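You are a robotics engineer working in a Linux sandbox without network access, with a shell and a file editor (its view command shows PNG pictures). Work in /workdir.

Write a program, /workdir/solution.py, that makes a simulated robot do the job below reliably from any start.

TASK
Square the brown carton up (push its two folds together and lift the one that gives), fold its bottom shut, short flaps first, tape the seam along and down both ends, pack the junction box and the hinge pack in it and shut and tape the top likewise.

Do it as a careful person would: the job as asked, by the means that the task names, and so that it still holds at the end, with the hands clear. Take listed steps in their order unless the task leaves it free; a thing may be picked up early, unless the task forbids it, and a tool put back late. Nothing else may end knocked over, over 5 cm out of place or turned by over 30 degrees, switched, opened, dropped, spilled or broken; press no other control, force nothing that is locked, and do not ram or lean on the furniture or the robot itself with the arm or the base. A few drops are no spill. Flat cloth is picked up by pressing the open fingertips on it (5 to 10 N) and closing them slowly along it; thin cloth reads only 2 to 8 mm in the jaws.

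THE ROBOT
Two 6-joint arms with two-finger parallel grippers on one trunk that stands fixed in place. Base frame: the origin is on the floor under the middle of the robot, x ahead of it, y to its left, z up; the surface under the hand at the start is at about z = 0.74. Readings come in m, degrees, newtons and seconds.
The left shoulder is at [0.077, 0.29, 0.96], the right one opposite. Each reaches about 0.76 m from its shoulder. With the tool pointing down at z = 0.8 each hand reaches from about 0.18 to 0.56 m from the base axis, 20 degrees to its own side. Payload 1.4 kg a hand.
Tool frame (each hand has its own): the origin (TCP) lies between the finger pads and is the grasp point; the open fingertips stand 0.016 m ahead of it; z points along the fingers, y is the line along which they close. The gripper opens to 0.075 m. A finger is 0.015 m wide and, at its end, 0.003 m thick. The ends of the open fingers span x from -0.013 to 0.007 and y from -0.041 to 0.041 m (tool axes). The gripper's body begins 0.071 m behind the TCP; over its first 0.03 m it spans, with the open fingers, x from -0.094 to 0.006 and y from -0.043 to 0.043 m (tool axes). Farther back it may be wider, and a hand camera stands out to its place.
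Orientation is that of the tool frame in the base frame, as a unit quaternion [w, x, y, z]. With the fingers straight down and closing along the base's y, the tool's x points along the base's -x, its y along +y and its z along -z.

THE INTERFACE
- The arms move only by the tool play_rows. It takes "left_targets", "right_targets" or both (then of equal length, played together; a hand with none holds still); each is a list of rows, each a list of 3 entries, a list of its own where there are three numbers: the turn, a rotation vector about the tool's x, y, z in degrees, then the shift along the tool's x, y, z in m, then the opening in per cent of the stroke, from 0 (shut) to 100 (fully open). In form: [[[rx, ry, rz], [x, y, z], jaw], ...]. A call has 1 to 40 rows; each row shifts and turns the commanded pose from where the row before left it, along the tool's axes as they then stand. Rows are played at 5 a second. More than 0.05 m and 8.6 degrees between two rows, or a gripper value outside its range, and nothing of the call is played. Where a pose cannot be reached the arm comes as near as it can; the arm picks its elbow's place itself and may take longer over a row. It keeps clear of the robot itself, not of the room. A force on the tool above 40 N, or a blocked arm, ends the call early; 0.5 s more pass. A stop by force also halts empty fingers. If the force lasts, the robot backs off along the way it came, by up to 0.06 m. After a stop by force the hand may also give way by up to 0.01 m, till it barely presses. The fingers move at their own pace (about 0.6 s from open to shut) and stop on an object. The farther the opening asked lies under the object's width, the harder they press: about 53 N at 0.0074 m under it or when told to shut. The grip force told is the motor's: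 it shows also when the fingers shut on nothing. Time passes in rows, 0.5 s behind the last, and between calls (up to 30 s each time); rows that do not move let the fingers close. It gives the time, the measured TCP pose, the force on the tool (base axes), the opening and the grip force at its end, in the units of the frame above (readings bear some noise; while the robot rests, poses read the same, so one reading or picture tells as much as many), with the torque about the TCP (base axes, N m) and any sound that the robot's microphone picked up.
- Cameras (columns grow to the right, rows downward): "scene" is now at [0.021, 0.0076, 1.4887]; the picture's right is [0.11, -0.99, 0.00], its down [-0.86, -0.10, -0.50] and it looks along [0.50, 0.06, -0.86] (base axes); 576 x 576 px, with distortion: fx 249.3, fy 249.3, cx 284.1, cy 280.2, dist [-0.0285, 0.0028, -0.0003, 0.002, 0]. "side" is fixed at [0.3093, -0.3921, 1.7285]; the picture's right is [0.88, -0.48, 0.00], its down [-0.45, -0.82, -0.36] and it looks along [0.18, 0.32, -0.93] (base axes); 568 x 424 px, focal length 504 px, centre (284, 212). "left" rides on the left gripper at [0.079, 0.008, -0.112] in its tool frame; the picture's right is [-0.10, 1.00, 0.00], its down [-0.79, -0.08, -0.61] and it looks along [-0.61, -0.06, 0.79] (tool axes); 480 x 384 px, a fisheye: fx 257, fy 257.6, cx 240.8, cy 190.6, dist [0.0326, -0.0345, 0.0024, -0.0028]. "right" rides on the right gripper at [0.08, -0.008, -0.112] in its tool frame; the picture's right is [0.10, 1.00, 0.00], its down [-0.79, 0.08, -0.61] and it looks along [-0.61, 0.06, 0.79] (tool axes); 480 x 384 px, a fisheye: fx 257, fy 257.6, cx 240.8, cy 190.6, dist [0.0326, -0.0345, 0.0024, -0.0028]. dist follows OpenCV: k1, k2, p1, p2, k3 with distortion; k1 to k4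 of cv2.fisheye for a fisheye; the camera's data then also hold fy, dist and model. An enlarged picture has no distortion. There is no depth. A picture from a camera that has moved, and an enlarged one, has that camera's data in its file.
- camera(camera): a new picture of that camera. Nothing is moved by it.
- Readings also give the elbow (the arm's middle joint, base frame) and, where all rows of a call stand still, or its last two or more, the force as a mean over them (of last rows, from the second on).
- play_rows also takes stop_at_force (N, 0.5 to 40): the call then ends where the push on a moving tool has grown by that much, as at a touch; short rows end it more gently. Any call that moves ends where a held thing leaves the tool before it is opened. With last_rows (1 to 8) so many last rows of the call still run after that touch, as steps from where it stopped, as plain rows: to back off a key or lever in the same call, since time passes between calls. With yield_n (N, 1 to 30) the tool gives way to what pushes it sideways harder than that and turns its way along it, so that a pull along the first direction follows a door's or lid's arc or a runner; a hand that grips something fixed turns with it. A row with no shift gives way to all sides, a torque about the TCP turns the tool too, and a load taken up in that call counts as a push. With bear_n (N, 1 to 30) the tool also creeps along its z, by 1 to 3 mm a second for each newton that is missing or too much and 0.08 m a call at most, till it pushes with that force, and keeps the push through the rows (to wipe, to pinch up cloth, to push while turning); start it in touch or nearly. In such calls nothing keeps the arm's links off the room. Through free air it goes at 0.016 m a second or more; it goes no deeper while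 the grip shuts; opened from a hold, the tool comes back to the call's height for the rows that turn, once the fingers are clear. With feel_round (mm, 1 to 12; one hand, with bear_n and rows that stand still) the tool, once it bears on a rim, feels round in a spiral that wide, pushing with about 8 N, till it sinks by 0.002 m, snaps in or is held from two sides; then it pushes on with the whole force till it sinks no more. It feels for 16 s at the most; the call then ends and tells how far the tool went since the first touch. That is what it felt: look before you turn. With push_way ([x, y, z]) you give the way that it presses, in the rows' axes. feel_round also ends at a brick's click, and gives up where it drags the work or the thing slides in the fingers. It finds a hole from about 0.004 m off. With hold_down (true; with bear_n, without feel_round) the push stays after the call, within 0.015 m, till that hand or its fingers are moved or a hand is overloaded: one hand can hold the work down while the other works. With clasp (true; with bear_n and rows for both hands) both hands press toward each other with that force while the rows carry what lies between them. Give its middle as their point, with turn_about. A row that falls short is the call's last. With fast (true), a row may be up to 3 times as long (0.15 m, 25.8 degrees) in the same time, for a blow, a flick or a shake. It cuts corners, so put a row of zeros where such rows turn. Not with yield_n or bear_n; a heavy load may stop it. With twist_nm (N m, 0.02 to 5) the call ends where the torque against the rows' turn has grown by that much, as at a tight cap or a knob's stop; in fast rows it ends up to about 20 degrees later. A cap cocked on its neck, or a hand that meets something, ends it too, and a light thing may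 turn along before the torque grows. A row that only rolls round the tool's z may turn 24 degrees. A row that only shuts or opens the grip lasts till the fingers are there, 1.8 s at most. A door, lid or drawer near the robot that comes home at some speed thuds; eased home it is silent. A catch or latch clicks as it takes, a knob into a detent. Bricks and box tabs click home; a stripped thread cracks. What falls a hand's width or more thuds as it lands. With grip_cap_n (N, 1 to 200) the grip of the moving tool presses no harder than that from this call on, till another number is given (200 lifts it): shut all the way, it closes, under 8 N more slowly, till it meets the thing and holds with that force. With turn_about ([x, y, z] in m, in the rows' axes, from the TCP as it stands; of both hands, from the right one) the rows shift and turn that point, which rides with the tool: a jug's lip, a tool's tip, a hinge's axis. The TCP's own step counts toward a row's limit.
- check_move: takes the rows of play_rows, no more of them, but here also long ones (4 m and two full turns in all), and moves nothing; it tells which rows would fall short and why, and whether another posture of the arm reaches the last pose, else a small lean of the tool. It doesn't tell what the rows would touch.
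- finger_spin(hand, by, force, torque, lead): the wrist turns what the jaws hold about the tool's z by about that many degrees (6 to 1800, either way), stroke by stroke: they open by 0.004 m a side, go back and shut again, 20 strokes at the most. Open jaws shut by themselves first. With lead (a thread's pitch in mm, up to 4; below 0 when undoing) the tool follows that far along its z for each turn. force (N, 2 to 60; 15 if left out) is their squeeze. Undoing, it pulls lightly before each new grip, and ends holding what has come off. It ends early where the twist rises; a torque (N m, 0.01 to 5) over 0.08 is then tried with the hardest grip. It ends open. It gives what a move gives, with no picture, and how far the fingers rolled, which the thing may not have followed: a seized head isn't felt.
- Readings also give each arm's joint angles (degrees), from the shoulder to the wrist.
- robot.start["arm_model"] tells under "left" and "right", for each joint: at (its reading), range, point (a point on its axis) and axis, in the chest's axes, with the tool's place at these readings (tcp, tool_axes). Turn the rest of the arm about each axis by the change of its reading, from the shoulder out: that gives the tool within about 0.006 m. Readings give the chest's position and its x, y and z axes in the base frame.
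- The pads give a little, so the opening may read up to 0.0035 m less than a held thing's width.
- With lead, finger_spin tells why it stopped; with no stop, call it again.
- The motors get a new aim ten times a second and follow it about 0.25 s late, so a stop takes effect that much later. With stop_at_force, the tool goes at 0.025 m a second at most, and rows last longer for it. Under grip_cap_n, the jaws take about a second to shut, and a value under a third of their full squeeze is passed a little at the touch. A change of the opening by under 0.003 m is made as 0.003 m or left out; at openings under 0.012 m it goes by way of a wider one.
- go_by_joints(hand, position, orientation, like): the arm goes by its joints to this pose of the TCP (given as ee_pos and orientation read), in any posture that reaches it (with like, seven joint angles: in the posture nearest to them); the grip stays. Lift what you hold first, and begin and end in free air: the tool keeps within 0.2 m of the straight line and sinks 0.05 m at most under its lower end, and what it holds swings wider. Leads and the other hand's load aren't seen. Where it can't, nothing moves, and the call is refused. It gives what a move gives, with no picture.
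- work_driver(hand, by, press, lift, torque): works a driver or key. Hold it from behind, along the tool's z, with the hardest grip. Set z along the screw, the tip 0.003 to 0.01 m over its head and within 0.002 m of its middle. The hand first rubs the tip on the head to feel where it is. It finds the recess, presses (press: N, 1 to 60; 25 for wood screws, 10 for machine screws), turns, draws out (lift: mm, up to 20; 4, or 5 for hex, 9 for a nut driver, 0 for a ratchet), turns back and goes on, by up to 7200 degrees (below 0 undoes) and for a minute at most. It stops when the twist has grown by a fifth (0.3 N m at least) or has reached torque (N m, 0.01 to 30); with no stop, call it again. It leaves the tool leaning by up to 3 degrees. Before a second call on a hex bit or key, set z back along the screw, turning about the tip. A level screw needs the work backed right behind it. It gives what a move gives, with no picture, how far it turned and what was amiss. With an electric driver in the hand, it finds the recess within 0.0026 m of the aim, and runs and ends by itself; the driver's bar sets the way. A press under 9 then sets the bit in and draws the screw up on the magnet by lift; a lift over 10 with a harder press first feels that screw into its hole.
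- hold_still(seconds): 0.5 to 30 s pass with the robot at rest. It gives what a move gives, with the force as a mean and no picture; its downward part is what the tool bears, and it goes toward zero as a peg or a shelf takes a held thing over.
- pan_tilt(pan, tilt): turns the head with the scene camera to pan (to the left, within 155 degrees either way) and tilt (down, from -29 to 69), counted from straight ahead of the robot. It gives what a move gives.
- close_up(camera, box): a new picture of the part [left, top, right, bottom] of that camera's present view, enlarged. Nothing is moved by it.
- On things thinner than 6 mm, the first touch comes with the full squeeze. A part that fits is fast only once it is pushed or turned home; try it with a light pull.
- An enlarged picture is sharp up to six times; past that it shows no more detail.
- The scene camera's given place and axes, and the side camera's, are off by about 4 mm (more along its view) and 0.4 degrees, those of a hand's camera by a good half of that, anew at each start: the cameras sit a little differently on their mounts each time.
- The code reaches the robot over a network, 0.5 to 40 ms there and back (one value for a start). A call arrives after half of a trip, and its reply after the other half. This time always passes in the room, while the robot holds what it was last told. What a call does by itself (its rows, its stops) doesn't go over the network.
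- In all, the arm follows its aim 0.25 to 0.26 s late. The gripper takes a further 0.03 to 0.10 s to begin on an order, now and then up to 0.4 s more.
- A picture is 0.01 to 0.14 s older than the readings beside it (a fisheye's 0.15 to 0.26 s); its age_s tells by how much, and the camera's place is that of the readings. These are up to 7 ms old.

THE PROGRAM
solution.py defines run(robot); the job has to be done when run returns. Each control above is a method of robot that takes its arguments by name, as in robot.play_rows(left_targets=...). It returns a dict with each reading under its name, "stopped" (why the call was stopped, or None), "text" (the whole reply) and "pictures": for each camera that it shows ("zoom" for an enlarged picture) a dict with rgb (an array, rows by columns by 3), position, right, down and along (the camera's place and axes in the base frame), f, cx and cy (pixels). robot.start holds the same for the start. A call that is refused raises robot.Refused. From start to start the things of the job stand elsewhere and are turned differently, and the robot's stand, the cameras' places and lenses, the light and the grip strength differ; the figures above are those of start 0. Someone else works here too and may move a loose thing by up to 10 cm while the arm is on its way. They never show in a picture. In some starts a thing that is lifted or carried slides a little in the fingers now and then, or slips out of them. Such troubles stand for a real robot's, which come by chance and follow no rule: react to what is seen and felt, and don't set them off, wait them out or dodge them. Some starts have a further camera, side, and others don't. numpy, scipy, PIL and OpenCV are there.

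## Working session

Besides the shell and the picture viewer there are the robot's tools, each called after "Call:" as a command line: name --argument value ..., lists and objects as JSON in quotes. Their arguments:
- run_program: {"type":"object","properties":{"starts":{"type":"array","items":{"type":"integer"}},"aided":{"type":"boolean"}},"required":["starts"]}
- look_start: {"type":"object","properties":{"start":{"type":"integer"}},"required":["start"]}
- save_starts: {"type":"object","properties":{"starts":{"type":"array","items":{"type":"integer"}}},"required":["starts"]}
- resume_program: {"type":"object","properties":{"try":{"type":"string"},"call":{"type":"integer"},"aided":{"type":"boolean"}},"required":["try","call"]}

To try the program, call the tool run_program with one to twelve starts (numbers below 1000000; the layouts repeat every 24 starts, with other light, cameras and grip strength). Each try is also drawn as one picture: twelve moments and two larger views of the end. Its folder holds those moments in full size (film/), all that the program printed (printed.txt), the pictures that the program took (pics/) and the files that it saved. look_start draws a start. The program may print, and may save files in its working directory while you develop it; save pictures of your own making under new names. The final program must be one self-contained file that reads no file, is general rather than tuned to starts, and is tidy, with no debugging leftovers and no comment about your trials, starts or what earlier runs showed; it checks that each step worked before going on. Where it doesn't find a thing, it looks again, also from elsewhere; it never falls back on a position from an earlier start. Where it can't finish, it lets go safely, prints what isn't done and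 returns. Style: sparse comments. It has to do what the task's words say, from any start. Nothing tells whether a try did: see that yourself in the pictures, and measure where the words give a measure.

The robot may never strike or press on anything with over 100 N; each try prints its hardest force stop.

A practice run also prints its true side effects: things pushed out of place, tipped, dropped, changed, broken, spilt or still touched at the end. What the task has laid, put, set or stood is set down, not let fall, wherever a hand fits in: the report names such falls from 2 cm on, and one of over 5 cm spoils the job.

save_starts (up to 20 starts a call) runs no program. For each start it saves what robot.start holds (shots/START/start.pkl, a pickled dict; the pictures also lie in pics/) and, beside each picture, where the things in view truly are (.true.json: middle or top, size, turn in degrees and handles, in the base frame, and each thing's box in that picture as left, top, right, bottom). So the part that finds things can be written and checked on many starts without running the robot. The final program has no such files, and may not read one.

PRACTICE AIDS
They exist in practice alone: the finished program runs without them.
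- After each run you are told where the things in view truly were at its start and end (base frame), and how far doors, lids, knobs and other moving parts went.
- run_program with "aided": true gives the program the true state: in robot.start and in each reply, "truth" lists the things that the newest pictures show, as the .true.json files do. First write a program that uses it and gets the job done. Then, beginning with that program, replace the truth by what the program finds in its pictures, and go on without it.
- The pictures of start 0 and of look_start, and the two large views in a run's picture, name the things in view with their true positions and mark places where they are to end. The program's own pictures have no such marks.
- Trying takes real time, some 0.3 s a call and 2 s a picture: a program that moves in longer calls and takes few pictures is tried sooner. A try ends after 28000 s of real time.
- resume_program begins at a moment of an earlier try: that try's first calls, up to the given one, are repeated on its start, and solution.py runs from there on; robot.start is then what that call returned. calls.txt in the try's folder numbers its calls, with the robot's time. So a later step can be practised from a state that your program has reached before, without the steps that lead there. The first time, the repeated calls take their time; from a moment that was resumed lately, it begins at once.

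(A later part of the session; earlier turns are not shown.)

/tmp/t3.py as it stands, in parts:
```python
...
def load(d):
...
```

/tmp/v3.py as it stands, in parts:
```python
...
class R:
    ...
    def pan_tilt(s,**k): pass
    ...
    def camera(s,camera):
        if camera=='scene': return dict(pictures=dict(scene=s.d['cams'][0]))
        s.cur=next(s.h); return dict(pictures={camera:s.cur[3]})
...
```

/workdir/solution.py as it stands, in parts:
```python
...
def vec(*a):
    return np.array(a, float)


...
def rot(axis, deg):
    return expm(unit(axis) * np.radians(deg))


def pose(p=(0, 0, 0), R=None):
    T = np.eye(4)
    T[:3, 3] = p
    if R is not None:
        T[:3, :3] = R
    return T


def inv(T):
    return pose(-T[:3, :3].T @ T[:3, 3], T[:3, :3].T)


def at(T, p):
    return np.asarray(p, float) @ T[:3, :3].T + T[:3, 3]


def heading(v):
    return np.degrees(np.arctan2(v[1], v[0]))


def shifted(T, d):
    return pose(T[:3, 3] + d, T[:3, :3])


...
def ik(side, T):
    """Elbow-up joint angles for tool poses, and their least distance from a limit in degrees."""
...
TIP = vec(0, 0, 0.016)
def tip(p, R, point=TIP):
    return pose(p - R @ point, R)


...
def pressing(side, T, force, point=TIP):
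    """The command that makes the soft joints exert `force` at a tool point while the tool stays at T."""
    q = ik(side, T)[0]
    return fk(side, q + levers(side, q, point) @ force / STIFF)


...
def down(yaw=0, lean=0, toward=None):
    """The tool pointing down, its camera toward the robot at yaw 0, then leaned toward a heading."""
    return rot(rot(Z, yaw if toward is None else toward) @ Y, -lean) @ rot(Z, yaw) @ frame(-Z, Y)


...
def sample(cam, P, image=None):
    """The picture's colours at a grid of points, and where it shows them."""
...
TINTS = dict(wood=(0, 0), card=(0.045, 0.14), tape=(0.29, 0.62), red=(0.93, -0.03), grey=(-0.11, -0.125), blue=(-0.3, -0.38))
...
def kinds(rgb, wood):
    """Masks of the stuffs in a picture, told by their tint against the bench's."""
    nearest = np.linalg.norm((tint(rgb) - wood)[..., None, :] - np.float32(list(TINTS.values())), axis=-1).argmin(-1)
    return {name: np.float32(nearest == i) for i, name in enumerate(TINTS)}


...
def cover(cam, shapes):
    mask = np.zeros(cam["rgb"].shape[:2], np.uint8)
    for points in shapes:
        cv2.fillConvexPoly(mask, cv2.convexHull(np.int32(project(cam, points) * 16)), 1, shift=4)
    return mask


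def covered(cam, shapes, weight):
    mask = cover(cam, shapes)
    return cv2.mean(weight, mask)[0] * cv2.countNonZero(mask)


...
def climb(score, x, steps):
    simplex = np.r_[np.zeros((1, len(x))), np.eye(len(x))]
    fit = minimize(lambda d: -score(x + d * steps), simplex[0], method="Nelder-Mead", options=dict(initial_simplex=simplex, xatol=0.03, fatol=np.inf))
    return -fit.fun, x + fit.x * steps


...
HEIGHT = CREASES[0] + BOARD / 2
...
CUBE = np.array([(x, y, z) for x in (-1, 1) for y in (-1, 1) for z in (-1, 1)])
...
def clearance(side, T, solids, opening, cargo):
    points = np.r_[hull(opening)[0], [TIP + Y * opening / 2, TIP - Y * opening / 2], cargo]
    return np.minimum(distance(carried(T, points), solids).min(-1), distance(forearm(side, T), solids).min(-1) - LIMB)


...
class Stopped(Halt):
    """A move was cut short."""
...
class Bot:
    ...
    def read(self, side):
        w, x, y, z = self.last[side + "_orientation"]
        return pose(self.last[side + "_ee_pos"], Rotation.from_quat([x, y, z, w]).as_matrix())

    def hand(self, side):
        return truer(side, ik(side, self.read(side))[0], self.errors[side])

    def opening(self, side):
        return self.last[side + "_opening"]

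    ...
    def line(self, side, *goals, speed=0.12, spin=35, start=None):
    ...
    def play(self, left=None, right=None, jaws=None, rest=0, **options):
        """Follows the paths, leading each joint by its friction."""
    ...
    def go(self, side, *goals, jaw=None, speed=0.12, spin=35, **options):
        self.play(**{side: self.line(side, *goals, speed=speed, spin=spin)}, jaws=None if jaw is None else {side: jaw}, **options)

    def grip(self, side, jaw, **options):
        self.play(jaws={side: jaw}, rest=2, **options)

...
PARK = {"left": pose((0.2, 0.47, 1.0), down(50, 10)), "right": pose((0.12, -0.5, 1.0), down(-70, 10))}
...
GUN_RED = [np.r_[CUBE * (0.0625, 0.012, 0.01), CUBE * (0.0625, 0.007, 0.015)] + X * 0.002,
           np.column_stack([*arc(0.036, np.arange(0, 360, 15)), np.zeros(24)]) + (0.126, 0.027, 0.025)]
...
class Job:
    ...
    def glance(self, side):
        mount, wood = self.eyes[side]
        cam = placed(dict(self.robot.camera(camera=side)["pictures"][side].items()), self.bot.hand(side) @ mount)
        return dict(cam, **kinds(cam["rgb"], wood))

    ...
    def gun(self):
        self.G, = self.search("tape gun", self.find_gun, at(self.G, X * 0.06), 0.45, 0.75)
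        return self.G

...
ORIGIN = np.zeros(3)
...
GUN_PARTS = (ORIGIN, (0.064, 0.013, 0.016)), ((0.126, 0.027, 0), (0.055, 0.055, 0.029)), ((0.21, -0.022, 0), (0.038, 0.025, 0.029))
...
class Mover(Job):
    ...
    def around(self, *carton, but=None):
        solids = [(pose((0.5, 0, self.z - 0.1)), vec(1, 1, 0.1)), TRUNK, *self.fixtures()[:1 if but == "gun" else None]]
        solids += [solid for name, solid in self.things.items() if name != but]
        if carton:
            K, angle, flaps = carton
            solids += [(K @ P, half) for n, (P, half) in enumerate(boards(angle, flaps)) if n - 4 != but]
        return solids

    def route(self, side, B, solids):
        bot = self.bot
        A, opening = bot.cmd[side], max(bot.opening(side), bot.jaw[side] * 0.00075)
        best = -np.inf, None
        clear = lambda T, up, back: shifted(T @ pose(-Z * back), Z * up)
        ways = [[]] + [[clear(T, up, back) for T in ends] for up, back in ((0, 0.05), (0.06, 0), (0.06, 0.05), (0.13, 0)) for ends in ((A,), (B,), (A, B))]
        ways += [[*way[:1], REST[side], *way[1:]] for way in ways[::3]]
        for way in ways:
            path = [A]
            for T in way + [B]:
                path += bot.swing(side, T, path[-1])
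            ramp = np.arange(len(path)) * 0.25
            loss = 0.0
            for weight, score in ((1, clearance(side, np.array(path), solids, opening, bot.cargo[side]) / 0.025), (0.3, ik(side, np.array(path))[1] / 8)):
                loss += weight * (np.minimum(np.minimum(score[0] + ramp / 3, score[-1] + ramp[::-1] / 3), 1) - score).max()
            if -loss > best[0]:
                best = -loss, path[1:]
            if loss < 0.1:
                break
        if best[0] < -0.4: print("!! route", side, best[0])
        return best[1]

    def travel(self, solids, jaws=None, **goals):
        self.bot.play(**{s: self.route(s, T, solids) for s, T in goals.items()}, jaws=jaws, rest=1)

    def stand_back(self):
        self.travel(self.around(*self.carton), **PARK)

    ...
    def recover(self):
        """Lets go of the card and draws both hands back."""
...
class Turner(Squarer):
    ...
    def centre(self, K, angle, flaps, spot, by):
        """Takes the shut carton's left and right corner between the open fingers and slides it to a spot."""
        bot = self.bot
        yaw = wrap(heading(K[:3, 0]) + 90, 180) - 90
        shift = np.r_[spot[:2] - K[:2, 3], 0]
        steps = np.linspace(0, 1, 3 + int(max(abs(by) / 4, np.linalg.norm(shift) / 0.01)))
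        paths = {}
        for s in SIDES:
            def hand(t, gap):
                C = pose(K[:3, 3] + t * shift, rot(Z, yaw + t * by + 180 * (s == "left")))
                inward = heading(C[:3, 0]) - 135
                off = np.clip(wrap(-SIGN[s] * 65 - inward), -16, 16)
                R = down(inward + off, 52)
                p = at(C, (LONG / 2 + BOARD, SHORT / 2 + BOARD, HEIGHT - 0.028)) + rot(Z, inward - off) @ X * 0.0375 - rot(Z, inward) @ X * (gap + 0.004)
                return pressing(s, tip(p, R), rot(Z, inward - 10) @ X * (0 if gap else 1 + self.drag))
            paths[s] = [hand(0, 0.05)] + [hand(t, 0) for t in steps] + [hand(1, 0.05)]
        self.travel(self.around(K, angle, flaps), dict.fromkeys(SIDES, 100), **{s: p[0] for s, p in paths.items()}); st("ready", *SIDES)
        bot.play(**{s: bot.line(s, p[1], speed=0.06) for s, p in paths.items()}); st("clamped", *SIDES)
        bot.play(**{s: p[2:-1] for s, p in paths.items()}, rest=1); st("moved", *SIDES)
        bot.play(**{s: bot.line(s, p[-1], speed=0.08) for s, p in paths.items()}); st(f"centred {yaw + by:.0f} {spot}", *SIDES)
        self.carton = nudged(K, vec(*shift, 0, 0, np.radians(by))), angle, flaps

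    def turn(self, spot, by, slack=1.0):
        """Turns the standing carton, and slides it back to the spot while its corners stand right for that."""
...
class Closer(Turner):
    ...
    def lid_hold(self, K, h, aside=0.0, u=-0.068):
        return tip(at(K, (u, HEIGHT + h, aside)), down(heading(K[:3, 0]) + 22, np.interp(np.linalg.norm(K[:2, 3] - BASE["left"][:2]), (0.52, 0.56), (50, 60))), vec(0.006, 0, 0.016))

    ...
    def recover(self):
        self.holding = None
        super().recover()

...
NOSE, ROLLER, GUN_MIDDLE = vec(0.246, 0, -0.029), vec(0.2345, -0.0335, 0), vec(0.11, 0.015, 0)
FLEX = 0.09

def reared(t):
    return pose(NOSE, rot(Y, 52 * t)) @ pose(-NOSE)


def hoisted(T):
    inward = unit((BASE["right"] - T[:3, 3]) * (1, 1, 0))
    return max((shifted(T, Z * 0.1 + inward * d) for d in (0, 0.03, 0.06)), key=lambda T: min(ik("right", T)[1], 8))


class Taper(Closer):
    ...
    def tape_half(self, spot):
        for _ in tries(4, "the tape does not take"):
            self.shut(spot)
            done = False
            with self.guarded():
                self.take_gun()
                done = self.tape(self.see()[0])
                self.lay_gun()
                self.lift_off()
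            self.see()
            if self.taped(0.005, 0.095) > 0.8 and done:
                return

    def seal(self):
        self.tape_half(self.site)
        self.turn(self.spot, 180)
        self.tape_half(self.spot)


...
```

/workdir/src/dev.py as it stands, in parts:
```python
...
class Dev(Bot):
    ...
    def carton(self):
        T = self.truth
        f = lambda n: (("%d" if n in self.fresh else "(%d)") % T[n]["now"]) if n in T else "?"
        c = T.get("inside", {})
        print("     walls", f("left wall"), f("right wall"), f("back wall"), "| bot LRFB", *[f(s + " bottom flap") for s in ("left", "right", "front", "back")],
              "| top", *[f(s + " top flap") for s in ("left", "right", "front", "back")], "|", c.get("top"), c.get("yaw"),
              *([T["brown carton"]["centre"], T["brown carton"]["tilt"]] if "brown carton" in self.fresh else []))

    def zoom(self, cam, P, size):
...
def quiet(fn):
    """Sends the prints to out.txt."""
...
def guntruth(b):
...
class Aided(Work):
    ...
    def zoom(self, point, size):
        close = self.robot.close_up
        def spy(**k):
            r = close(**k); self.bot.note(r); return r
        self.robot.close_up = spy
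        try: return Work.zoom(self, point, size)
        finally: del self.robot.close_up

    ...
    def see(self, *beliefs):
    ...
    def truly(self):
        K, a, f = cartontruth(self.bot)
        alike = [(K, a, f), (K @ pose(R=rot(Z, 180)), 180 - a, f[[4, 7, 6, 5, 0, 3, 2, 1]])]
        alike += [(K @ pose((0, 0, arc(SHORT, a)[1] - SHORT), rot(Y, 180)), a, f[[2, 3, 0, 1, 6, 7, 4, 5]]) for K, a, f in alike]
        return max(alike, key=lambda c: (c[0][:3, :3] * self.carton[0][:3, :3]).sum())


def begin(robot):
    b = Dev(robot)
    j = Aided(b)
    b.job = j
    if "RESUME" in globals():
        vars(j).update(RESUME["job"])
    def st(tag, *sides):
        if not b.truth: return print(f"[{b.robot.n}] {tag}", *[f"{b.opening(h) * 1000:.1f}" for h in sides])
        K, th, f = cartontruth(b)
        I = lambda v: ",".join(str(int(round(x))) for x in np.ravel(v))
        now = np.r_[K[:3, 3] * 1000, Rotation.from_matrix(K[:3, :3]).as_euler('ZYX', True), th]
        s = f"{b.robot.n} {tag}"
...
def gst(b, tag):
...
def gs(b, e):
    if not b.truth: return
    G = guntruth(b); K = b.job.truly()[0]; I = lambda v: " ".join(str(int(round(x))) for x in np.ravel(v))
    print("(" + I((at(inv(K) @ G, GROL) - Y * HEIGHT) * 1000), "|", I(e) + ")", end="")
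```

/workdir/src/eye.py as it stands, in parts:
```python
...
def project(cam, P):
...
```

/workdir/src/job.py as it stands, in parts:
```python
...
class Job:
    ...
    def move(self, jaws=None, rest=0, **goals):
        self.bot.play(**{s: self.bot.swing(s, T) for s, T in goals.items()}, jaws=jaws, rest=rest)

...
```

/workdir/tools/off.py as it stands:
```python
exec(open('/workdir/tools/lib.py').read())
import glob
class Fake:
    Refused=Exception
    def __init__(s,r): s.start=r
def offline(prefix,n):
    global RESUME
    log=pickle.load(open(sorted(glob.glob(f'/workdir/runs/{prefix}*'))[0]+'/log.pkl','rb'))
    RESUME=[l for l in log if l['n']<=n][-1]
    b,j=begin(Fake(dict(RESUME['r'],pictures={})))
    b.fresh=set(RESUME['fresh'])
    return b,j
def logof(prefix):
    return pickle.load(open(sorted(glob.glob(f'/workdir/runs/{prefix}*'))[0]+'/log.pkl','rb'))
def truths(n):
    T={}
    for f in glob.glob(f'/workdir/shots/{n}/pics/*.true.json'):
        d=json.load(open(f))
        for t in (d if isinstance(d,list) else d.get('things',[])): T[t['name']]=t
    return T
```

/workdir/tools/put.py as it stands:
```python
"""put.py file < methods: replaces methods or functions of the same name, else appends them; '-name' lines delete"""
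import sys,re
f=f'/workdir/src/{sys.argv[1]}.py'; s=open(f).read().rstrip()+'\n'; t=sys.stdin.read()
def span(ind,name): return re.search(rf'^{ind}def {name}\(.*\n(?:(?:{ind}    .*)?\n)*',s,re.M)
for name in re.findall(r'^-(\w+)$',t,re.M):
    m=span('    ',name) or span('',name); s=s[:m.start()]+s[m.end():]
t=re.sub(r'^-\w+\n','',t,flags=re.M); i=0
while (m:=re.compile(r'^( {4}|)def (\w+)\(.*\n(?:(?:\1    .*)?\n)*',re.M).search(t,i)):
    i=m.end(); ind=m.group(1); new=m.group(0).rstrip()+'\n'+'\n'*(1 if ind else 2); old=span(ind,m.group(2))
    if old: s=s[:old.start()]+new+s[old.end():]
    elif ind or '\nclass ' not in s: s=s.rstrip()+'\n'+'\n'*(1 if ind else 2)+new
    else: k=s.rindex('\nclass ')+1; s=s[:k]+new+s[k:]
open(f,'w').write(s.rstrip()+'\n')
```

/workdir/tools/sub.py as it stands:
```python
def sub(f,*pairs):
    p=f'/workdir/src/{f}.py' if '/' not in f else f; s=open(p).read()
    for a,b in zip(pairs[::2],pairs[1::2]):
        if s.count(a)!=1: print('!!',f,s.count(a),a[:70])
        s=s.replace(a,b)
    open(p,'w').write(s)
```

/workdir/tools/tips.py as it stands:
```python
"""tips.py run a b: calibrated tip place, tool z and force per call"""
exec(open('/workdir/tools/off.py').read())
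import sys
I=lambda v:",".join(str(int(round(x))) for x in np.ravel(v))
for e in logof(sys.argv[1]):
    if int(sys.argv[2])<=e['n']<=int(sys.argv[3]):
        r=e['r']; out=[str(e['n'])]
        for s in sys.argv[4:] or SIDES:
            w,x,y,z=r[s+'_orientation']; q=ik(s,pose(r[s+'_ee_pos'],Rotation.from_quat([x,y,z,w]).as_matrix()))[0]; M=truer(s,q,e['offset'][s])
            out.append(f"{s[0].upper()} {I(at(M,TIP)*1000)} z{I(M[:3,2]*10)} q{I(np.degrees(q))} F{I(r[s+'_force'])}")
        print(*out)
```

Call:
resume_program --try "106_start3" --call 184 --aided true

```text
start 3: the program ran to its end; ended at 510 s after 94 calls; force stops 0; side effects: carton back bottom is still touched; carton front bottom is still touched; picture: runs/109_start3/film.png
truly, at the start (base frame, m): brown carton middle [0.521, -0.123, 0.734], turned -80.0 degrees; junction box middle [0.492, 0.115, 0.754], turned 33.0 degrees; brown carton inside top [0.482, -0.13, 0.806], turned -80.0 degrees; hinge pack middle [0.594, 0.157, 0.75], turned -89.0 degrees; brown carton back bottom flap middle [0.466, -0.275, 0.743], turned to 0.0 degrees (shut 90.0, open 0.0); red tape gun middle [0.563, -0.5, 0.762], turned -12.0 degrees; brown carton back wall middle [0.546, -0.261, 0.743], turned to 178.0 degrees (shut 90.0, open 0.0)
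truly, at the end (base frame, m): brown carton middle [0.433, -0.03, 0.849], turned -106.0 degrees; junction box middle [0.519, 0.283, 0.754], turned -3.0 degrees; brown carton inside top [0.502, -0.049, 0.889], turned -106.0 degrees; brown carton left bottom flap middle [0.52, 0.014, 0.891], turned to 90.0 degrees (shut 90.0, open 0.0); brown carton left wall middle [0.53, 0.049, 0.849], turned to 90.0 degrees (shut 90.0, open 0.0); brown carton front bottom flap middle [0.467, -0.04, 0.895], turned to 90.3 degrees (shut 90.0, open 0.0); brown carton back bottom flap middle [0.537, -0.059, 0.895], turned to 90.3 degrees (shut 90.0, open 0.0); brown carton back wall middle [0.571, -0.069, 0.849], turned to 90.0 degrees (shut 90.0, open 0.0); brown carton left top flap middle [0.53, 0.048, 0.772], turned to 1.2 degrees (shut 90.0, open 0.0); red tape gun middle [0.583, -0.526, 0.762], turned -8.0 degrees; brown carton right bottom flap middle [0.484, -0.113, 0.891], turned to 90.1 degrees (shut 90.0, open 0.0); brown carton front top flap middle [0.434, -0.03, 0.768], turned to 1.5 degrees (shut 90.0, open 0.0); brown carton back top flap middle [0.571, -0.069, 0.768], turned to 0.0 degrees (shut 90.0, open 0.0); brown carton right wall middle [0.475, -0.147, 0.849], turned to 90.0 degrees (shut 90.0, open 0.0); brown carton right top flap middle [0.475, -0.147, 0.772], turned to 1.0 degrees (shut 90.0, open 0.0); leaflet middle [0.827, -0.089, 0.865], turned -104.0 degrees
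truly, parts that move: brown carton back bottom flap turns from 90 (shut) to 0 (open) degrees: 0 at the start, 0 to 90.3 on the way, 90.3 at the end; brown carton back wall turns from 90 (shut) to 0 (open) degrees: 178 at the start, 89.9 to 178 on the way, 90 at the end; brown carton left bottom flap turns from 90 (shut) to 0 (open) degrees: 90 at the start, 90 to 90 on the way, 90 at the end; brown carton left wall turns from 90 (shut) to 0 (open) degrees: 90.1 at the start, 90 to 90.1 on the way, 90 at the end; brown carton front bottom flap turns from 90 (shut) to 0 (open) degrees: 90.3 at the start, 90.3 to 90.3 on the way, 90.3 at the end; brown carton left top flap turns from 90 (shut) to 0 (open) degrees: 1.2 at the start, 1.2 to 1.2 on the way, 1.2 at the end; brown carton right bottom flap turns from 90 (shut) to 0 (open) degrees: 90.1 at the start, 90.1 to 90.1 on the way, 90.1 at the end; brown carton front top flap turns from 90 (shut) to 0 (open) degrees: 1.6 at the start, 1.5 to 1.6 on the way, 1.5 at the end
```

```bash
cd /workdir && d=$(ls -d runs/109*); cat $d/out.txt
```

```text
cap 6 -0.013
193 in grip in gun [-15.   5.  -4.] 0 nose [ 708. -546.  731.] 0.0218 5.0
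196 up grip in gun [-18.   9.  -8.] 56 nose [ 715. -561.  738.] 0.0218 4.7
200 laid grip in gun [-20.   6.  15.] 0 nose [ 727. -556.  731.] 0.0222 7.0
cap 9 -0.013
208 in grip in gun [-16.   5.  -4.] 0 nose [ 727. -554.  731.] 0.0218 10.7
211 up grip in gun [-12.   6.  -4.] 10 nose [ 827. -583.  938.] 0.0218 10.2
215 laid grip in gun [-13.   6.  -0.] 0 nose [ 727. -556.  731.] 0.0218 10.9
cap 12 -0.013
223 in grip in gun [-16.   6.  -4.] 0 nose [ 727. -556.  731.] 0.0218 15.2
226 up grip in gun [ -8.  15. -16.] 56 nose [ 733. -571.  740.] 0.0218 14.9
230 laid grip in gun [-12.   7.   7.] 0 nose [ 729. -561.  731.] 0.0222 12.2
cap 16 -0.013
238 in grip in gun [-15.   5.  -4.] 0 nose [ 729. -559.  731.] 0.0218 14.8
241 up grip in gun [ -6.  14. -15.] 56 nose [ 731. -573.  739.] 0.0218 15.0
245 laid grip in gun [-12.   7.   4.] 1 nose [ 729. -564.  731.] 0.0218 16.4
cap 12 -0.01
253 in grip in gun [-13.   7.  -5.] 0 nose [ 729. -564.  731.] 0.0218 15.2
256 up grip in gun [-10.   6.  -3.] 10 nose [ 829. -592.  938.] 0.0218 15.0
260 laid grip in gun [-12.   6.  -2.] 1 nose [ 731. -564.  731.] 0.0218 10.9
cap 12 -0.007
268 in grip in gun [-9.  5. -5.] 0 nose [ 731. -563.  731.] 0.0218 15.1
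271 up grip in gun [-7.  7. -4.] 11 nose [ 831. -585.  936.] 0.0218 14.7
275 laid grip in gun [-8.  7. -2.] 1 nose [ 731. -563.  730.] 0.0218 10.8
```

```bash
cd /workdir && cat tools/mk.py; sed -n '/^def sample/,/^def mosaic/p;/^TINTS/,$p' src/eye.py | head -150; grep -n "glance" -B8 -A12 src/goods.py | sed -n 1,60p; grep -n "^gun " -B1 runs/106_start{0,1,3,18}/out.txt | grep see | cut -c1-60
```

```text
#!/usr/bin/env python3
"""mk.py exp.py [run_dir call]: builds solution.py for an experiment"""
import sys,pickle,glob
src=''.join(open(f'/workdir/src/{n}.py').read() for n in ('kin','eye','box','plan','bot','job','move','goods','square','turn','shut','tape','work','dev'))
if len(sys.argv)>2:
    d=sorted(glob.glob(f'/workdir/runs/{sys.argv[2]}*'))[0]
    log=pickle.load(open(d+'/log.pkl','rb')); n=int(sys.argv[3])
    e=dict([l for l in log if l['n']<=n][-1],n=n,r=None)
    src+='\nRESUME=pickle.loads(%r)\n'%pickle.dumps(e)
open('/workdir/solution.py','w').write(src+open(sys.argv[1]).read()+'\nrun=quiet(run)\n')
def sample(cam, P, image=None):
    """The picture's colours at a grid of points, and where it shows them."""
    uv = project(cam, P).astype(np.float32)
    image = cam["rgb"] if image is None else image
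    h, w = image.shape[:2]
    seen = (uv[..., 0] > 1) & (uv[..., 0] < w - 2) & (uv[..., 1] > 1) & (uv[..., 1] < h - 2)
    if cam.get("model") == "fisheye":
        seen &= np.hypot(uv[..., 0] - cam["cx"], uv[..., 1] - cam["cy"]) < cam["f"]
    return cv2.remap(image, uv[..., 0], uv[..., 1], cv2.INTER_LINEAR, borderMode=cv2.BORDER_REPLICATE), seen


CELL = 0.00125
CORNER = vec(0.1, -0.85)


def grid(z):
    x, y = np.meshgrid(CORNER[0] + CELL * np.arange(680), CORNER[1] + CELL * np.arange(1120), indexing="ij")
    return np.stack([x, y, np.full_like(x, z)], -1)


def mosaic(cams, z):
TINTS = dict(wood=(0, 0), card=(0.045, 0.14), tape=(0.29, 0.62), red=(0.93, -0.03), grey=(-0.11, -0.125), blue=(-0.3, -0.38))


def tint(rgb):
    return -np.diff(np.log(cv2.GaussianBlur(rgb.astype(np.float32), (0, 0), 1.3) + 3))


def shade(rgb):
    return np.dstack([tint(rgb), np.log(cv2.GaussianBlur(rgb.sum(-1, dtype=np.float32), (0, 0), 0.8) + 20) / 5])


def commonest(tints):
    tints = tints.reshape(-1, 2)
    mode = np.median(tints, 0)
    for _ in range(6):
        mode = np.median(tints[np.linalg.norm(tints - mode, axis=1) < 0.06], 0)
    return mode


def kinds(rgb, wood):
    """Masks of the stuffs in a picture, told by their tint against the bench's."""
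    nearest = np.linalg.norm((tint(rgb) - wood)[..., None, :] - np.float32(list(TINTS.values())), axis=-1).argmin(-1)
    return {name: np.float32(nearest == i) for i, name in enumerate(TINTS)}


def front_edge(top, stuff, start):
    """The first long step along the bench's grain on the way from start to the robot; its x points into the bench."""
    bare = (cv2.erode(stuff["wood"], np.ones((25, 25))) > 0) & (grid(0)[..., 0] > start[0] - 0.1)
    dx, dy = np.gradient(grain(top))
    yaws = np.degrees(np.angle(((dx + 1j * dy)[bare] ** 2).sum())) / 2 + np.arange(-3, 3.1, 0.5)
    back, shades, steps = np.arange(0, 0.45, 0.002), np.dstack([shade(cv2.medianBlur(top, 9)), stuff["grey"]]), []
    lattice = np.stack(np.broadcast_arrays(-back[:, None], np.linspace(-0.4, 0.45, 120), 0), -1)
    for yaw in yaws:
        i, j = np.moveaxis(np.float32((at(pose(start, rot(Z, yaw)), lattice)[..., :2] - CORNER) / CELL), -1, 0)
        strip = cv2.remap(shades, j, i, cv2.INTER_NEAREST)
        steps.append(np.percentile(np.linalg.norm((strip[6:] - strip[:-6])[..., :3], axis=-1) + 0.04 * strip[6:, :, 3], 30, axis=1))
    first = np.argmax(np.max(steps, 0) > 0.035)
    return pose(start, rot(Z, yaws[np.array(steps)[:, first:first + 3].sum(1).argmax()])) @ pose(-X * back[first + 6])


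def cover(cam, shapes):
    mask = np.zeros(cam["rgb"].shape[:2], np.uint8)
    for points in shapes:
        cv2.fillConvexPoly(mask, cv2.convexHull(np.int32(project(cam, points) * 16)), 1, shift=4)
    return mask


def covered(cam, shapes, weight):
    mask = cover(cam, shapes)
    return cv2.mean(weight, mask)[0] * cv2.countNonZero(mask)


def contrast(cam, ring):
    """How plainly the picture changes across a chain of edges, from 0 to 1."""
    ends = project(cam, ring)
    along = np.diff(ends, axis=0)[:, None]
    across = along[..., ::-1] * (2, -2) / np.linalg.norm(along, axis=-1, keepdims=True)
    spots = ends[:-1, None] + along * np.linspace(0.05, 0.95, 20)[:, None]
    a, b = (cv2.remap(cam["shade"], np.float32(spots + k * across), None, cv2.INTER_LINEAR, borderMode=cv2.BORDER_REPLICATE) for k in (1, -1))
    return np.tanh(np.linalg.norm(a - b, axis=-1) / 0.15).mean()


def lifted(cam, pixel, z):
    ray = view(cam)[:3, :3] @ ((pixel[0] + 0.5 - cam["cx"]) / cam["f"], (pixel[1] + 0.5 - cam["cy"]) / cam["f"], 1)
    return cam["position"] + ray * (z - cam["position"][2]) / ray[2]


def climb(score, x, steps):
    simplex = np.r_[np.zeros((1, len(x))), np.eye(len(x))]
    fit = minimize(lambda d: -score(x + d * steps), simplex[0], method="Nelder-Mead", options=dict(initial_simplex=simplex, xatol=0.03, fatol=np.inf))
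    return -fit.fun, x + fit.x * steps


def seek(cam, score, clue, middle, size, yaws, tries=1):
    """The x, y and yaw with the best score, for a thing whose middle lies near the densest places of the clue."""
    wide = size * cam["f"] / 0.8
    density, starts = cv2.blur(cv2.blur(clue, (int(wide),) * 2, borderType=cv2.BORDER_CONSTANT), (int(wide / 2),) * 2), []
    for _ in range(tries):
        pixel = cv2.minMaxLoc(density)[3]
        cv2.circle(density, pixel, int(wide / 2), 0, -1)
        starts += [vec(*(lifted(cam, pixel, middle[2]) - rot(Z, yaw) @ middle)[:2], yaw) for yaw in yaws]
    steps = vec(0.012, 0.012, 8)
    best = max((climb(score, x, steps) for x in sorted(starts, key=score)[-3:]), key=lambda found: found[0])
    return climb(score, best[1], -steps / 3)


def slip(side, q, arm):
    """How far the joints truly stand from their readings: offsets, droop, and a shift of the tool as far as the posture allows."""
    points, axes, T = chain(side, q)
    J = np.c_[np.cross(axes, T[:3, 3] - points), axes]
    step = J @ np.linalg.solve(J.T @ J + 0.007 * np.eye(6), np.r_[arm[6:9], 0, 0, 0])
    return arm[:6] + droop(q) + step / max(1, abs(step).max() / 0.08)
58-
59-    def carry(self, name, ways):
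60-        """Takes a thing along one of the ways with the left hand and sets it down. False if no grip serves."""
61-        bot, (P, half), solids = self.bot, self.things[name], self.around(*self.carton, but=name)
62-        score, P, grip, way = self.grasp(P, half, ways, solids)
63-        if score < 0.2:
64-            return False
65-        self.travel(solids + [(P, half)], dict(left=100), right=REST["right"], left=shifted(P, Z * 0.05) @ grip)
66:        cam = self.glance("left")
67-        if cv2.mean(cam["wood"], cover(cam, [at(P, CUBE[1::2] * half)]))[0] > 0.35:
68-            raise Stopped("the thing has been moved")
69-        bot.go("left", P @ grip, speed=0.07)
70-        bot.grip("left", 0, grip_cap_n=18); st("taken", "left")
71-        if abs(bot.opening("left") - 2 * half[1]) > 0.008:
72-            raise Stopped("the grip has missed")
73-        bot.load["left"], bot.cargo["left"] = (1.3, inv(grip)[:3, 3]), at(inv(grip), CUBE * half)
74-        try:
75-            self.set_down(grip, way, solids)
76-        except Stopped:
77-            if not bot.jaw["left"] and bot.opening("left") > 0.02:
78-                self.set_down(grip, lowered(P), solids)
runs/106_start0/out.txt-82-[173] see [ 0.478 -0.045] -107 er
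runs/106_start0/out.txt-100-[232] see [ 0.478 -0.046] -107 e
runs/106_start1/out.txt-85-[187] see [0.513 0.005] -106 err 
runs/106_start1/out.txt-103-[246] see [0.514 0.005] -106 err
runs/106_start1/out.txt-121-[305] see [0.514 0.005] -106 err
runs/106_start1/out.txt-139-[364] see [0.514 0.005] -106 err
runs/106_start3/out.txt-86-[179] see [ 0.5 -0.044] -105 err 
runs/106_start3/out.txt-98-[200] see [ 0.498 -0.044] -105 er
runs/106_start3/out.txt-110-[221] see [ 0.497 -0.043] -104 e
runs/106_start3/out.txt-122-[242] see [ 0.497 -0.042] -104 e
runs/106_start18/out.txt-82-[173] see [ 0.432 -0.031] -104 e
runs/106_start18/out.txt-100-[232] see [ 0.431 -0.031] -104 
runs/106_start18/out.txt-118-[291] see [ 0.432 -0.031] -104 
runs/106_start18/out.txt-136-[350] see [ 0.432 -0.031] -104 
```

```bash
cd /workdir && cat > tools/mk.py <<'E'
#!/usr/bin/env python3
"""mk.py exp.py [run_dir call]...: builds solution.py for an experiment"""
import sys,pickle,glob
src=''.join(open(f'/workdir/src/{n}.py').read() for n in ('kin','eye','box','plan','bot','job','move','goods','square','turn','shut','tape','work','dev'))
E=[]
for p,n in zip(sys.argv[2::2],sys.argv[3::2]):
    log=pickle.load(open(sorted(glob.glob(f'/workdir/runs/{p}*'))[0]+'/log.pkl','rb'))
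    e=[l for l in log if l['n']<=int(n)][-1]
    nxt=[l for l in log if l['n']>int(n)]
    E.append(dict(e,n=int(n),r=list(e['r']['left_ee_pos'])+list(e['r']['right_ee_pos'])))
if E: src+='\nRESUMES=pickle.loads(%r)\n'%pickle.dumps(E)
open('/workdir/solution.py','w').write(src+open(sys.argv[1]).read()+'\nrun=quiet(run)\n')
E
python3 - <<'E'
exec(open('tools/sub.py').read())
sub('dev','''def begin(robot):
''','''def begin(robot):
    if "RESUMES" in globals():
        globals()["RESUME"] = min(RESUMES, key=lambda e: np.linalg.norm(np.r_[robot.start["left_ee_pos"], robot.start["right_ee_pos"]] - e["r"]))
''')
sub('move','''        A, opening = bot.cmd[side], max(bot.opening(side), bot.jaw[side] * 0.00075)
''','''        A, openings = bot.cmd[side], (bot.opening(side), max(jaw * 0.00075, bot.opening(side) * bool(len(bot.cargo[side]))))
''','def route(self, side, B, solids):','def route(self, side, B, solids, jaw):',
'''            loss = 0.0
            for weight, score in ((1, clearance(side, np.array(path), solids, opening, bot.cargo[side]) / 0.025),''','''            loss, gap = 0.0, np.min([clearance(side, np.array(path), solids, opening, bot.cargo[side]) for opening in openings], 0)
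            for weight, score in ((1, gap / 0.025),''',
'self.route(s, T, solids) for s','self.route(s, T, solids, (jaws or {}).get(s, self.bot.jaw[s])) for s')
sub('turn','[hand(0, 0.05)] + [hand(t, 0) for t in steps] + [hand(1, 0.05)]','[hand(0, 0.055)] + [hand(t, 0) for t in steps] + [hand(1, 0.065)]')
sub('tape','self.turn(self.spot, 180)','self.turn(self.spot, 180, 1.5)','self.tape(self.see()[0])','self.tape(self.carton[0])','FLEX = 0.09','FLEX, GUN_GRIP = 0.09, vec(-0.011, 0, -0.004)')
E
python3 tools/put.py tape <<'E'
    def gun_way(self, G):
        """The hand's poses as the gun, loosely held, is stood up on its nose."""
        yaw = heading(G[:3, 0])
        first = max(range(0, 45, 5), key=lambda lean: min(ik("right", pose(at(G, GUN_GRIP + Z * h), down(yaw, lean)))[1] for h in (0, 0.08)) - lean / 4)
        return [pose(at(G @ reared(t), GUN_GRIP), down(yaw, first + (75 - first) * t)) for t in np.linspace(0, 1, 18)]

    def take_gun(self):
        bot = self.bot
        self.travel(self.around(*self.carton), right=PARK["right"])
        laid, G = self.G, self.gun()
        if laid is self.gun_place and np.linalg.norm((G - laid)[:3, 3]) > 0.04:
            self.gun_place = G
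        self.travel(self.around(*self.carton), dict(right=80), right=shifted(self.gun_way(G)[0], Z * 0.05))
        cam = self.glance("right")
        butt = np.minimum(GUN_RED[0], (-0.01, 1, 1))
        _, x = climb(lambda x: covered(cam, [at(G, butt + (*x, 0))], 2 * cam["red"] - 1) + 1e4 * -x[0], np.zeros(2), 0.008)
        self.astray = G[:3, :2] @ x; print("astray", (x * 1000).round()); gv(self, cam, G, x)
        if cv2.mean(cam["red"], cover(cam, [at(G, butt) + self.astray]))[0] < 0.6 or np.linalg.norm(x) > 0.03:
            raise Stopped("the gun has been moved")
        G = shifted(G, self.astray)
        way = self.gun_way(G); print("gun", ik("right", np.array(way))[1].min().round())
        bot.go("right", way[0], speed=0.05)
        bot.grip("right", 0, grip_cap_n=11); st("handle", "right")
        if not 0.015 < bot.opening("right") < 0.032:
            raise Stopped("the handle is not in the hand")
        bot.load["right"] = 2.2, ORIGIN
        bot.play(right=way, rest=2)
        self.H = inv(way[-1]) @ G @ reared(1)
        cam = self.glance("right")
        share = cv2.mean(cam["red"], cover(cam, [at(bot.hand("right") @ self.H, CUBE * (0.012, 0.005, 0.01) + X * 0.035)]))[0]; print("swung", round(share, 2))
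        if share < 0.5:
            self.lower_gun(way)
            raise Stopped("the gun has not swung round")
        bot.grip("right", 0, grip_cap_n=200)
        bot.load["right"] = 3.3, at(self.H, GUN_MIDDLE)
        bot.cargo["right"] = at(self.H, [p + corner * half for p, half in GUN_PARTS[1:] for corner in CUBE])
        bot.go("right", shifted(way[-1], Z * 0.03), hoisted(way[-1])); gst(bot, "lifted")

    def lay_gun(self):
        way = self.gun_way(shifted(self.gun_place, self.astray))
        self.travel(self.around(*self.carton, but="gun"), right=hoisted(way[-1]))
        self.bot.go("right", shifted(way[-1], Z * 0.03))
        self.bot.go("right", way[-1], speed=0.03, rest=1); gst(self.bot, "nose")
        self.lower_gun(way)
        self.G = self.gun_place

    def lower_gun(self, way):
        bot = self.bot
        self.H, bot.load["right"], bot.cargo["right"] = None, (1.0, ORIGIN), np.zeros((0, 3))
        bot.grip("right", 0, grip_cap_n=13)
        bot.play(right=way[::-1], rest=1); gst(bot, "laid")
        bot.load["right"] = 0.0, TIP
        bot.grip("right", 70, grip_cap_n=200)
        bot.go("right", shifted(way[0], Z * 0.08))

    def roller_aside(self, K, u):
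        """How far the roller on the lid stands this side of the seam, by how much of the lid the gun's side plate hides."""
        cam = self.zoom(at(K, (u, HEIGHT, 0.01)), 0.2)
        stuff, across = kinds(cam["rgb"], self.wood), np.arange(-0.02, 0.068, 0.001)
        lid = at(K, [[(w, HEIGHT, v) for w in np.arange(u - 0.02, min(u + 0.02, 0.096), 0.001)] for v in across])
        hidden = (sample(cam, lid, stuff["card"] + stuff["tape"])[0] < 0.5).sum(1) > 3; gd(self, cam, K, u)
        return across[np.argmax(np.cumsum(hidden - 0.5))] - 0.027

    def tape(self, K):
        """Draws tape from the seam's middle to its right end and down that end."""
        bot, U, V, fix, bias = self.bot, K[:3, 0], K[:3, 2], np.zeros(3), np.zeros(3)
        R = rot(Z, heading(-U) - 5) @ rot(Y, 35) @ rot(X, 90)
        place = lambda u, h: tip(at(K, (u, HEIGHT + h, 0)) + fix - bias, R, ROLLER) @ inv(self.H)

        def lead(u, h, way=ORIGIN, force=0.0, veer=0.0, left=None):
            roller = at(self.H, ROLLER)
            T = pressing("right", shifted(place(u, h), V * veer), way * force, roller)
            bot.play(left=left, right=bot.line("right", T, speed=0.06))
            error = at(bot.hand("right") + FLEX * (place(u, h) - T), roller) + bias - at(K, (u, HEIGHT + h, 0))
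            if way[2] and u < 0.09:
                news = V * np.clip(self.roller_aside(K, u) - error @ V, -0.03, 0.03)
                bias[:], error = bias + news * (0.5 if veer else 1), error + news * 0.5 * bool(veer); print(f"<{news @ V * 1000:.0f}>", end="")
            fix[:] = np.clip(fix - 0.45 * (error - way * (error @ way)), -0.04, 0.04); gs(bot, error @ K[:3, :3] * 1000)
            return error[2]

        self.travel(self.around(*self.carton, but="gun"), right=place(0.12, 0.07))
        bot.go("right", place(-0.015, 0.04), rest=1); gst(bot, "over")
        for _ in range(2):
            lead(-0.015, 0.02)
            lead(-0.015, 0.012, -Z, 2)
        bias[2] = -np.median([lead(u, 0.012, -Z, 7, -0.01) for u in np.linspace(-0.015, 0.095, 9)])
        lead(0.098, 0.012, -Z)
        lead(0.126, 0.012, left=bot.line("left", pressing("left", self.lid_hold(shifted(K, -Z * bias[2]), 0, u=-0.025), -Z * 19)))
        rips = bot.rips
        for _ in range(3):
            lead(0.126, -0.024)
            lead(0.12, -0.024)
            steps = [(-0.024, force) for force in (0, 1.5, 3, 4.5)] + [(-depth, 5) for depth in (0.018, 0.012, 0.01, 0.02, 0.03, 0.04, 0.048, 0.055)]
            if all(h + lead(0.116, h, -U, force) < -0.001 for h, force in steps) and bot.rips > rips + 1:
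                break
            bot.go("right", place(0.13, -0.02), place(0.126, 0.012))
        lead(0.116, -0.056, -U)
        bot.go("right", place(0.135, -0.05), place(0.135, 0.07)); print("tab", bot.rips - rips)
        return bot.rips > rips + 1
E
cat >> src/dev.py <<'E'


def bare(c):
    return {k: v for k, v in c.items() if k not in ("shade", *TINTS)}


def gv(j, cam, G, x):
    if j.bot.truth: pickle.dump(dict(cam=bare(cam), wood=j.eyes["right"][1], G=G, x=x), open(f"butt{j.robot.n:04}.pkl", "wb"))


def gd(j, cam, K, u):
    if j.bot.truth: pickle.dump(dict(cam=bare(cam), wood=j.wood, K=K, u=u, true=at(inv(j.truly()[0]) @ guntruth(j.bot), ROLLER) - Y * HEIGHT), open(f"roll{j.robot.n:04}.pkl", "wb"))
E
cat > exp/e61.py <<'E'

def run(robot):
    b,j=begin(robot)
    try:
        j.see(); j.seal(); print("DONE seal",b.robot.n)
        for name,step in j.steps()[3:]:
            step(); print("DONE",name,b.robot.n,round(b.last["clock"]))
        j.stand_back(); j.see()
    except Halt as e: print('HALT',e); j.recover(); j.see()
    finally:
        robot.pan_tilt(pan=120,tilt=0)
E
python3 tools/mk.py exp/e61.py 106_start0 172 106_start1 186 106_start3 178 106_start18 172
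```

```text
(no output)
```

Call:
resume_program --try "106_start3" --call 178 --aided true

```text
start 3: the program ran to its end; ended at 514 s after 103 calls; force stops 0; side effects: none; picture: runs/110_start3/film.png
truly, at the start (base frame, m): brown carton middle [0.521, -0.123, 0.734], turned -80.0 degrees; junction box middle [0.492, 0.115, 0.754], turned 33.0 degrees; brown carton inside top [0.482, -0.13, 0.806], turned -80.0 degrees; hinge pack middle [0.594, 0.157, 0.75], turned -89.0 degrees; brown carton back bottom flap middle [0.466, -0.275, 0.743], turned to 0.0 degrees (shut 90.0, open 0.0); red tape gun middle [0.563, -0.5, 0.762], turned -12.0 degrees; brown carton back wall middle [0.546, -0.261, 0.743], turned to 178.0 degrees (shut 90.0, open 0.0)
truly, at the end (base frame, m): brown carton middle [0.431, -0.027, 0.849], turned -100.0 degrees; junction box middle [0.519, 0.283, 0.754], turned -3.0 degrees; brown carton inside top [0.501, -0.039, 0.889], turned -100.0 degrees; hinge pack middle [0.6, 0.179, 0.75], turned -12.0 degrees; brown carton left bottom flap middle [0.513, 0.025, 0.893], turned to 87.1 degrees (shut 90.0, open 0.0); brown carton right wall middle [0.483, -0.14, 0.849], turned to 89.6 degrees (shut 90.0, open 0.0); brown carton left wall middle [0.519, 0.06, 0.849], turned to 89.6 degrees (shut 90.0, open 0.0); brown carton front bottom flap middle [0.458, -0.032, 0.917], turned to 51.5 degrees (shut 90.0, open 0.0); brown carton right bottom flap middle [0.489, -0.105, 0.891], turned to 90.0 degrees (shut 90.0, open 0.0); brown carton back bottom flap middle [0.544, -0.048, 0.916], turned to 53.2 degrees (shut 90.0, open 0.0); brown carton right top flap middle [0.483, -0.139, 0.772], turned to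 1.0 degrees (shut 90.0, open 0.0); brown carton left top flap middle [0.519, 0.06, 0.772], turned to 1.2 degrees (shut 90.0, open 0.0); brown carton front top flap middle [0.431, -0.027, 0.768], turned to 1.1 degrees (shut 90.0, open 0.0); brown carton back wall middle [0.572, -0.053, 0.849], turned to 90.4 degrees (shut 90.0, open 0.0); red tape gun middle [0.562, -0.508, 0.762], turned -9.0 degrees; brown carton back top flap middle [0.572, -0.053, 0.768], turned to 0.3 degrees (shut 90.0, open 0.0)
truly, parts that move: brown carton back bottom flap turns from 90 (shut) to 0 (open) degrees: 0 at the start, -41.1 to 90.3 on the way, 53.2 at the end; brown carton back wall turns from 90 (shut) to 0 (open) degrees: 178 at the start, 45 to 178 on the way, 90.4 at the end; brown carton front bottom flap turns from 90 (shut) to 0 (open) degrees: 0 at the start, 0 to 90.3 on the way, 51.5 at the end; brown carton left bottom flap turns from 90 (shut) to 0 (open) degrees: 0 at the start, 0 to 94.2 on the way, 87.1 at the end; brown carton back top flap turns from 90 (shut) to 0 (open) degrees: 0 at the start, -1.4 to 1.8 on the way, 0.3 at the end; brown carton left wall turns from 90 (shut) to 0 (open) degrees: 2 at the start, 2 to 135 on the way, 89.6 at the end; brown carton front top flap turns from 90 (shut) to 0 (open) degrees: 0 at the start, -1 to 2.2 on the way, 1.1 at the end; brown carton left top flap turns from 90 (shut) to 0 (open) degrees: 0 at the start, -1.4 to 1.3 on the way, 1.2 at the end
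```

```bash
cd /workdir && grep -v "see\| on \|astride\| over L\|off$" runs/110*/out.txt | cut -c1-720 | head -30; tail -3 runs/110*/out.txt
```

```text
astray [-0.  0.]
gun 44.0
186 handle K502,-49,849 ypr-106,0,-90 a90 f90,90,90,90,2,1,0,1 R434,106,82 F0,0,2 o22
swung 0.0
190 laid K 502 -49 -106 roller 459 -138 -326 hat -1 11 1 F -3 2 1 
!! recover the gun has not swung round
taped 0.0
201 over K502,-45,849 ypr-104,0,-90 a90 f52,90,52,87,2,1,0,1 L-70,-129,-3 F-5,1,0 o75
astray [1. 0.]
gun 44.0
211 handle R443,106,66 F-1,0,2 o22
swung 0.0
215 laid K 501 -46 -103 roller 475 -139 -309 hat 1 11 0 F -4 1 1 
!! recover the gun has not swung round
taped 0.0
226 over f52,90,53,87,1,1,0,1 L-70,-130,-4 F-5,2,-1 o75
astray [-0.  0.]
gun 44.0
236 handle R449,105,60 F-1,0,2 o22
swung 0.0
240 laid K 502 -44 -102 roller 484 -138 -301 hat 1 11 0 F -3 1 0 
!! recover the gun has not swung round
taped 0.0
251 over K502,-42,849 ypr-102,0,-90 a90 f52,90,53,87,1,1,0,1 L-70,-129,-3 F-4,1,-1 o75
astray [1. 0.]
gun 45.0
261 handle R455,106,53 F0,0,2 o22
swung 0.0
265 laid K 501 -42 -101 roller 491 -139 -293 hat 2 11 0 F -4 2 2 
!! recover the gun has not swung round
taped 0.0
HALT the tape does not take
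[280] see [ 0.497 -0.035] -100 err [-4 5 1] [0 0 0] a 90/90 f [53 90 52 87]/[53 90 52 87]
```

```bash
cd /workdir && cat tools/data.py | head -12; python3 - <<'E'
exec(open('/workdir/tools/data.py').read())
import glob
d=pickle.load(open(sorted(glob.glob('runs/110*/butt*.pkl'))[0],'rb')); cam=d['cam']; im=cam['rgb'].copy()
butt=np.minimum(GUN_RED[0],(-0.01,1,1))
for S in (butt,):
    cv2.polylines(im,[cv2.convexHull(np.int32(project(cam,at(d['G'],S))))],True,(0,255,0))
red=kinds(cam['rgb'],d['wood'])['red']
P=sorted(glob.glob('runs/110*/pics/*right.png'))
cv2.imwrite('v/a.png',np.hstack([im[...,::-1],np.dstack([red*255]*3),cv2.imread(P[1])]))
E
python3 tools/tips.py 110_start3 183 190 right
```

```text
exec(open('/workdir/tools/off.py').read())
from PIL import Image
def loadcam(f):
    c={k:np.array(v) if isinstance(v,list) else v for k,v in json.load(open(f[:-4]+'.json')).items()}
    c['rgb']=np.array(Image.open(f).convert('RGB')); return c
def first(s):
    """scene + zooms with parked hands, table height, truth"""
    d=f'/workdir/runs/092_start{s}/pics/'
    sc=loadcam(sorted(glob.glob(d+'*scene.png'))[-1])
    cams=[sc]+[placed({k:c[k] for k in ('rgb','f','cx','cy')},view(sc)) for c in map(loadcam,sorted(glob.glob(d+'*zoom.png')))]
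    T=truths(s); return cams,T['junction box']['foot_top_z'][0],T
S12=(0,1,3,6,7,8,12,13,16,18,22,23)
183 R 462,-490,792 z4,-1,-9 q-28,31,17,7,-5,-13 F-3,1,0
185 R 461,-488,743 z4,-1,-9 q-28,38,20,-2,-5,-13 F0,1,2
186 R 463,-490,743 z4,-1,-9 q-28,38,20,-3,-5,-13 F-1,-1,2
187 R 572,-515,915 z9,-2,-4 q-28,21,30,-41,-13,-3 F-4,2,-3
189 R 572,-513,911 z9,-2,-4 q-28,22,30,-41,-13,-3 F-4,2,-3
190 R 466,-494,749 z4,-1,-9 q-28,37,19,-3,-5,-14 F-3,2,1[ WARN:0@0.630] global loadsave.cpp:1063 imwrite_ Unsupported depth image for selected encoder is fallbacked to CV_8U.
```

View /workdir/v/a.png

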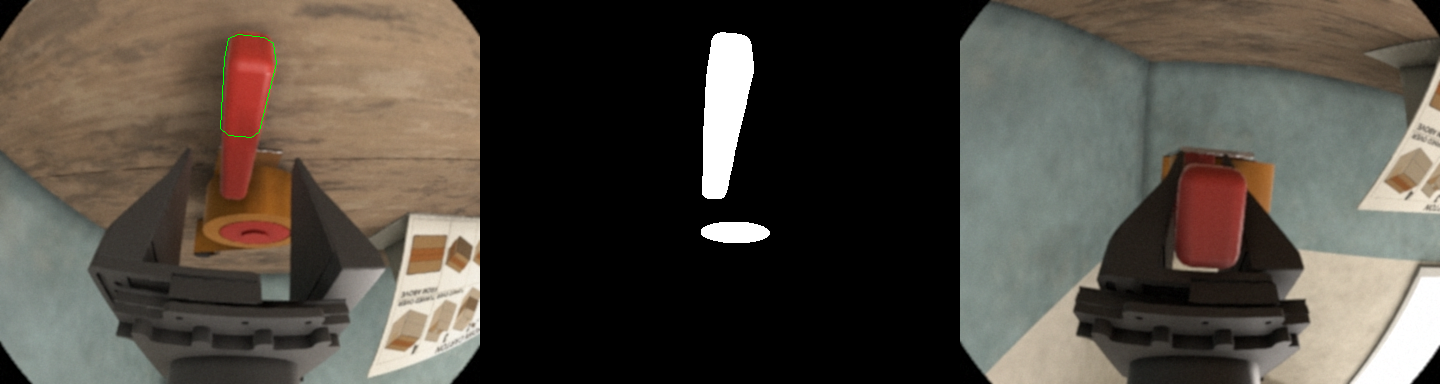

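```bash
cd /workdir && cat > exp/e60.py <<'E'

def run(robot):
    global GUN_GRIP
    b,j=begin(robot)
    def show(tag):
        b.zoom("scene",b.hand("right")[:3,3],0.35); T=guntruth(b)
        print(tag,(at(inv(T)@b.hand("right"),ORIGIN)*1000).round(),b.truth["red tape gun"]["tilt"],b.opening("right"),b.last["right_finger_force"],end=" | ")
    b.grip("right",80); b.go("right",shifted(b.cmd["right"],Z*0.08))
    for caps,x in (((13,6,13),-0.012),((13,6,13),-0.008),((13,5,13),-0.012),((13,7,13),-0.012),((6,6,6),-0.012),((6,6,6),-0.008),((18,6,18),-0.016),((7,7,7),-0.012)):
        print("\ncap",caps,x); GUN_GRIP=vec(x,0,-0.005)
        j.move(right=PARK["right"])
        G=j.gun(); way=j.gun_way(G)
        j.move(dict(right=80),right=shifted(way[0], Z * 0.07)); b.go("right", way[0], speed=0.06); b.grip("right", 0, grip_cap_n=caps[0])
        b.load["right"] = 2.2, ORIGIN; show("in")
        try:
            for cap,part in zip(caps,(way[:4],way[4:11],way[11:])):
                b.play(right=part,grip_cap_n=cap); show("")
            robot.camera(camera="right")["pictures"]["right"]["rgb"]
            b.grip("right", 0, grip_cap_n=200)
            b.load["right"] = 1.0, ORIGIN
            b.grip("right", 0, grip_cap_n=16); b.play(right=way[::-1],rest=1); show("laid")
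        except Halt: pass
        b.load["right"] = 0, TIP
        b.grip("right",80,grip_cap_n=200); b.go("right",shifted(b.cmd["right"],Z*0.08))
    robot.pan_tilt(pan=120,tilt=0)
E
python3 tools/mk.py exp/e60.py 106_start3 184
```

```text
(no output)
```

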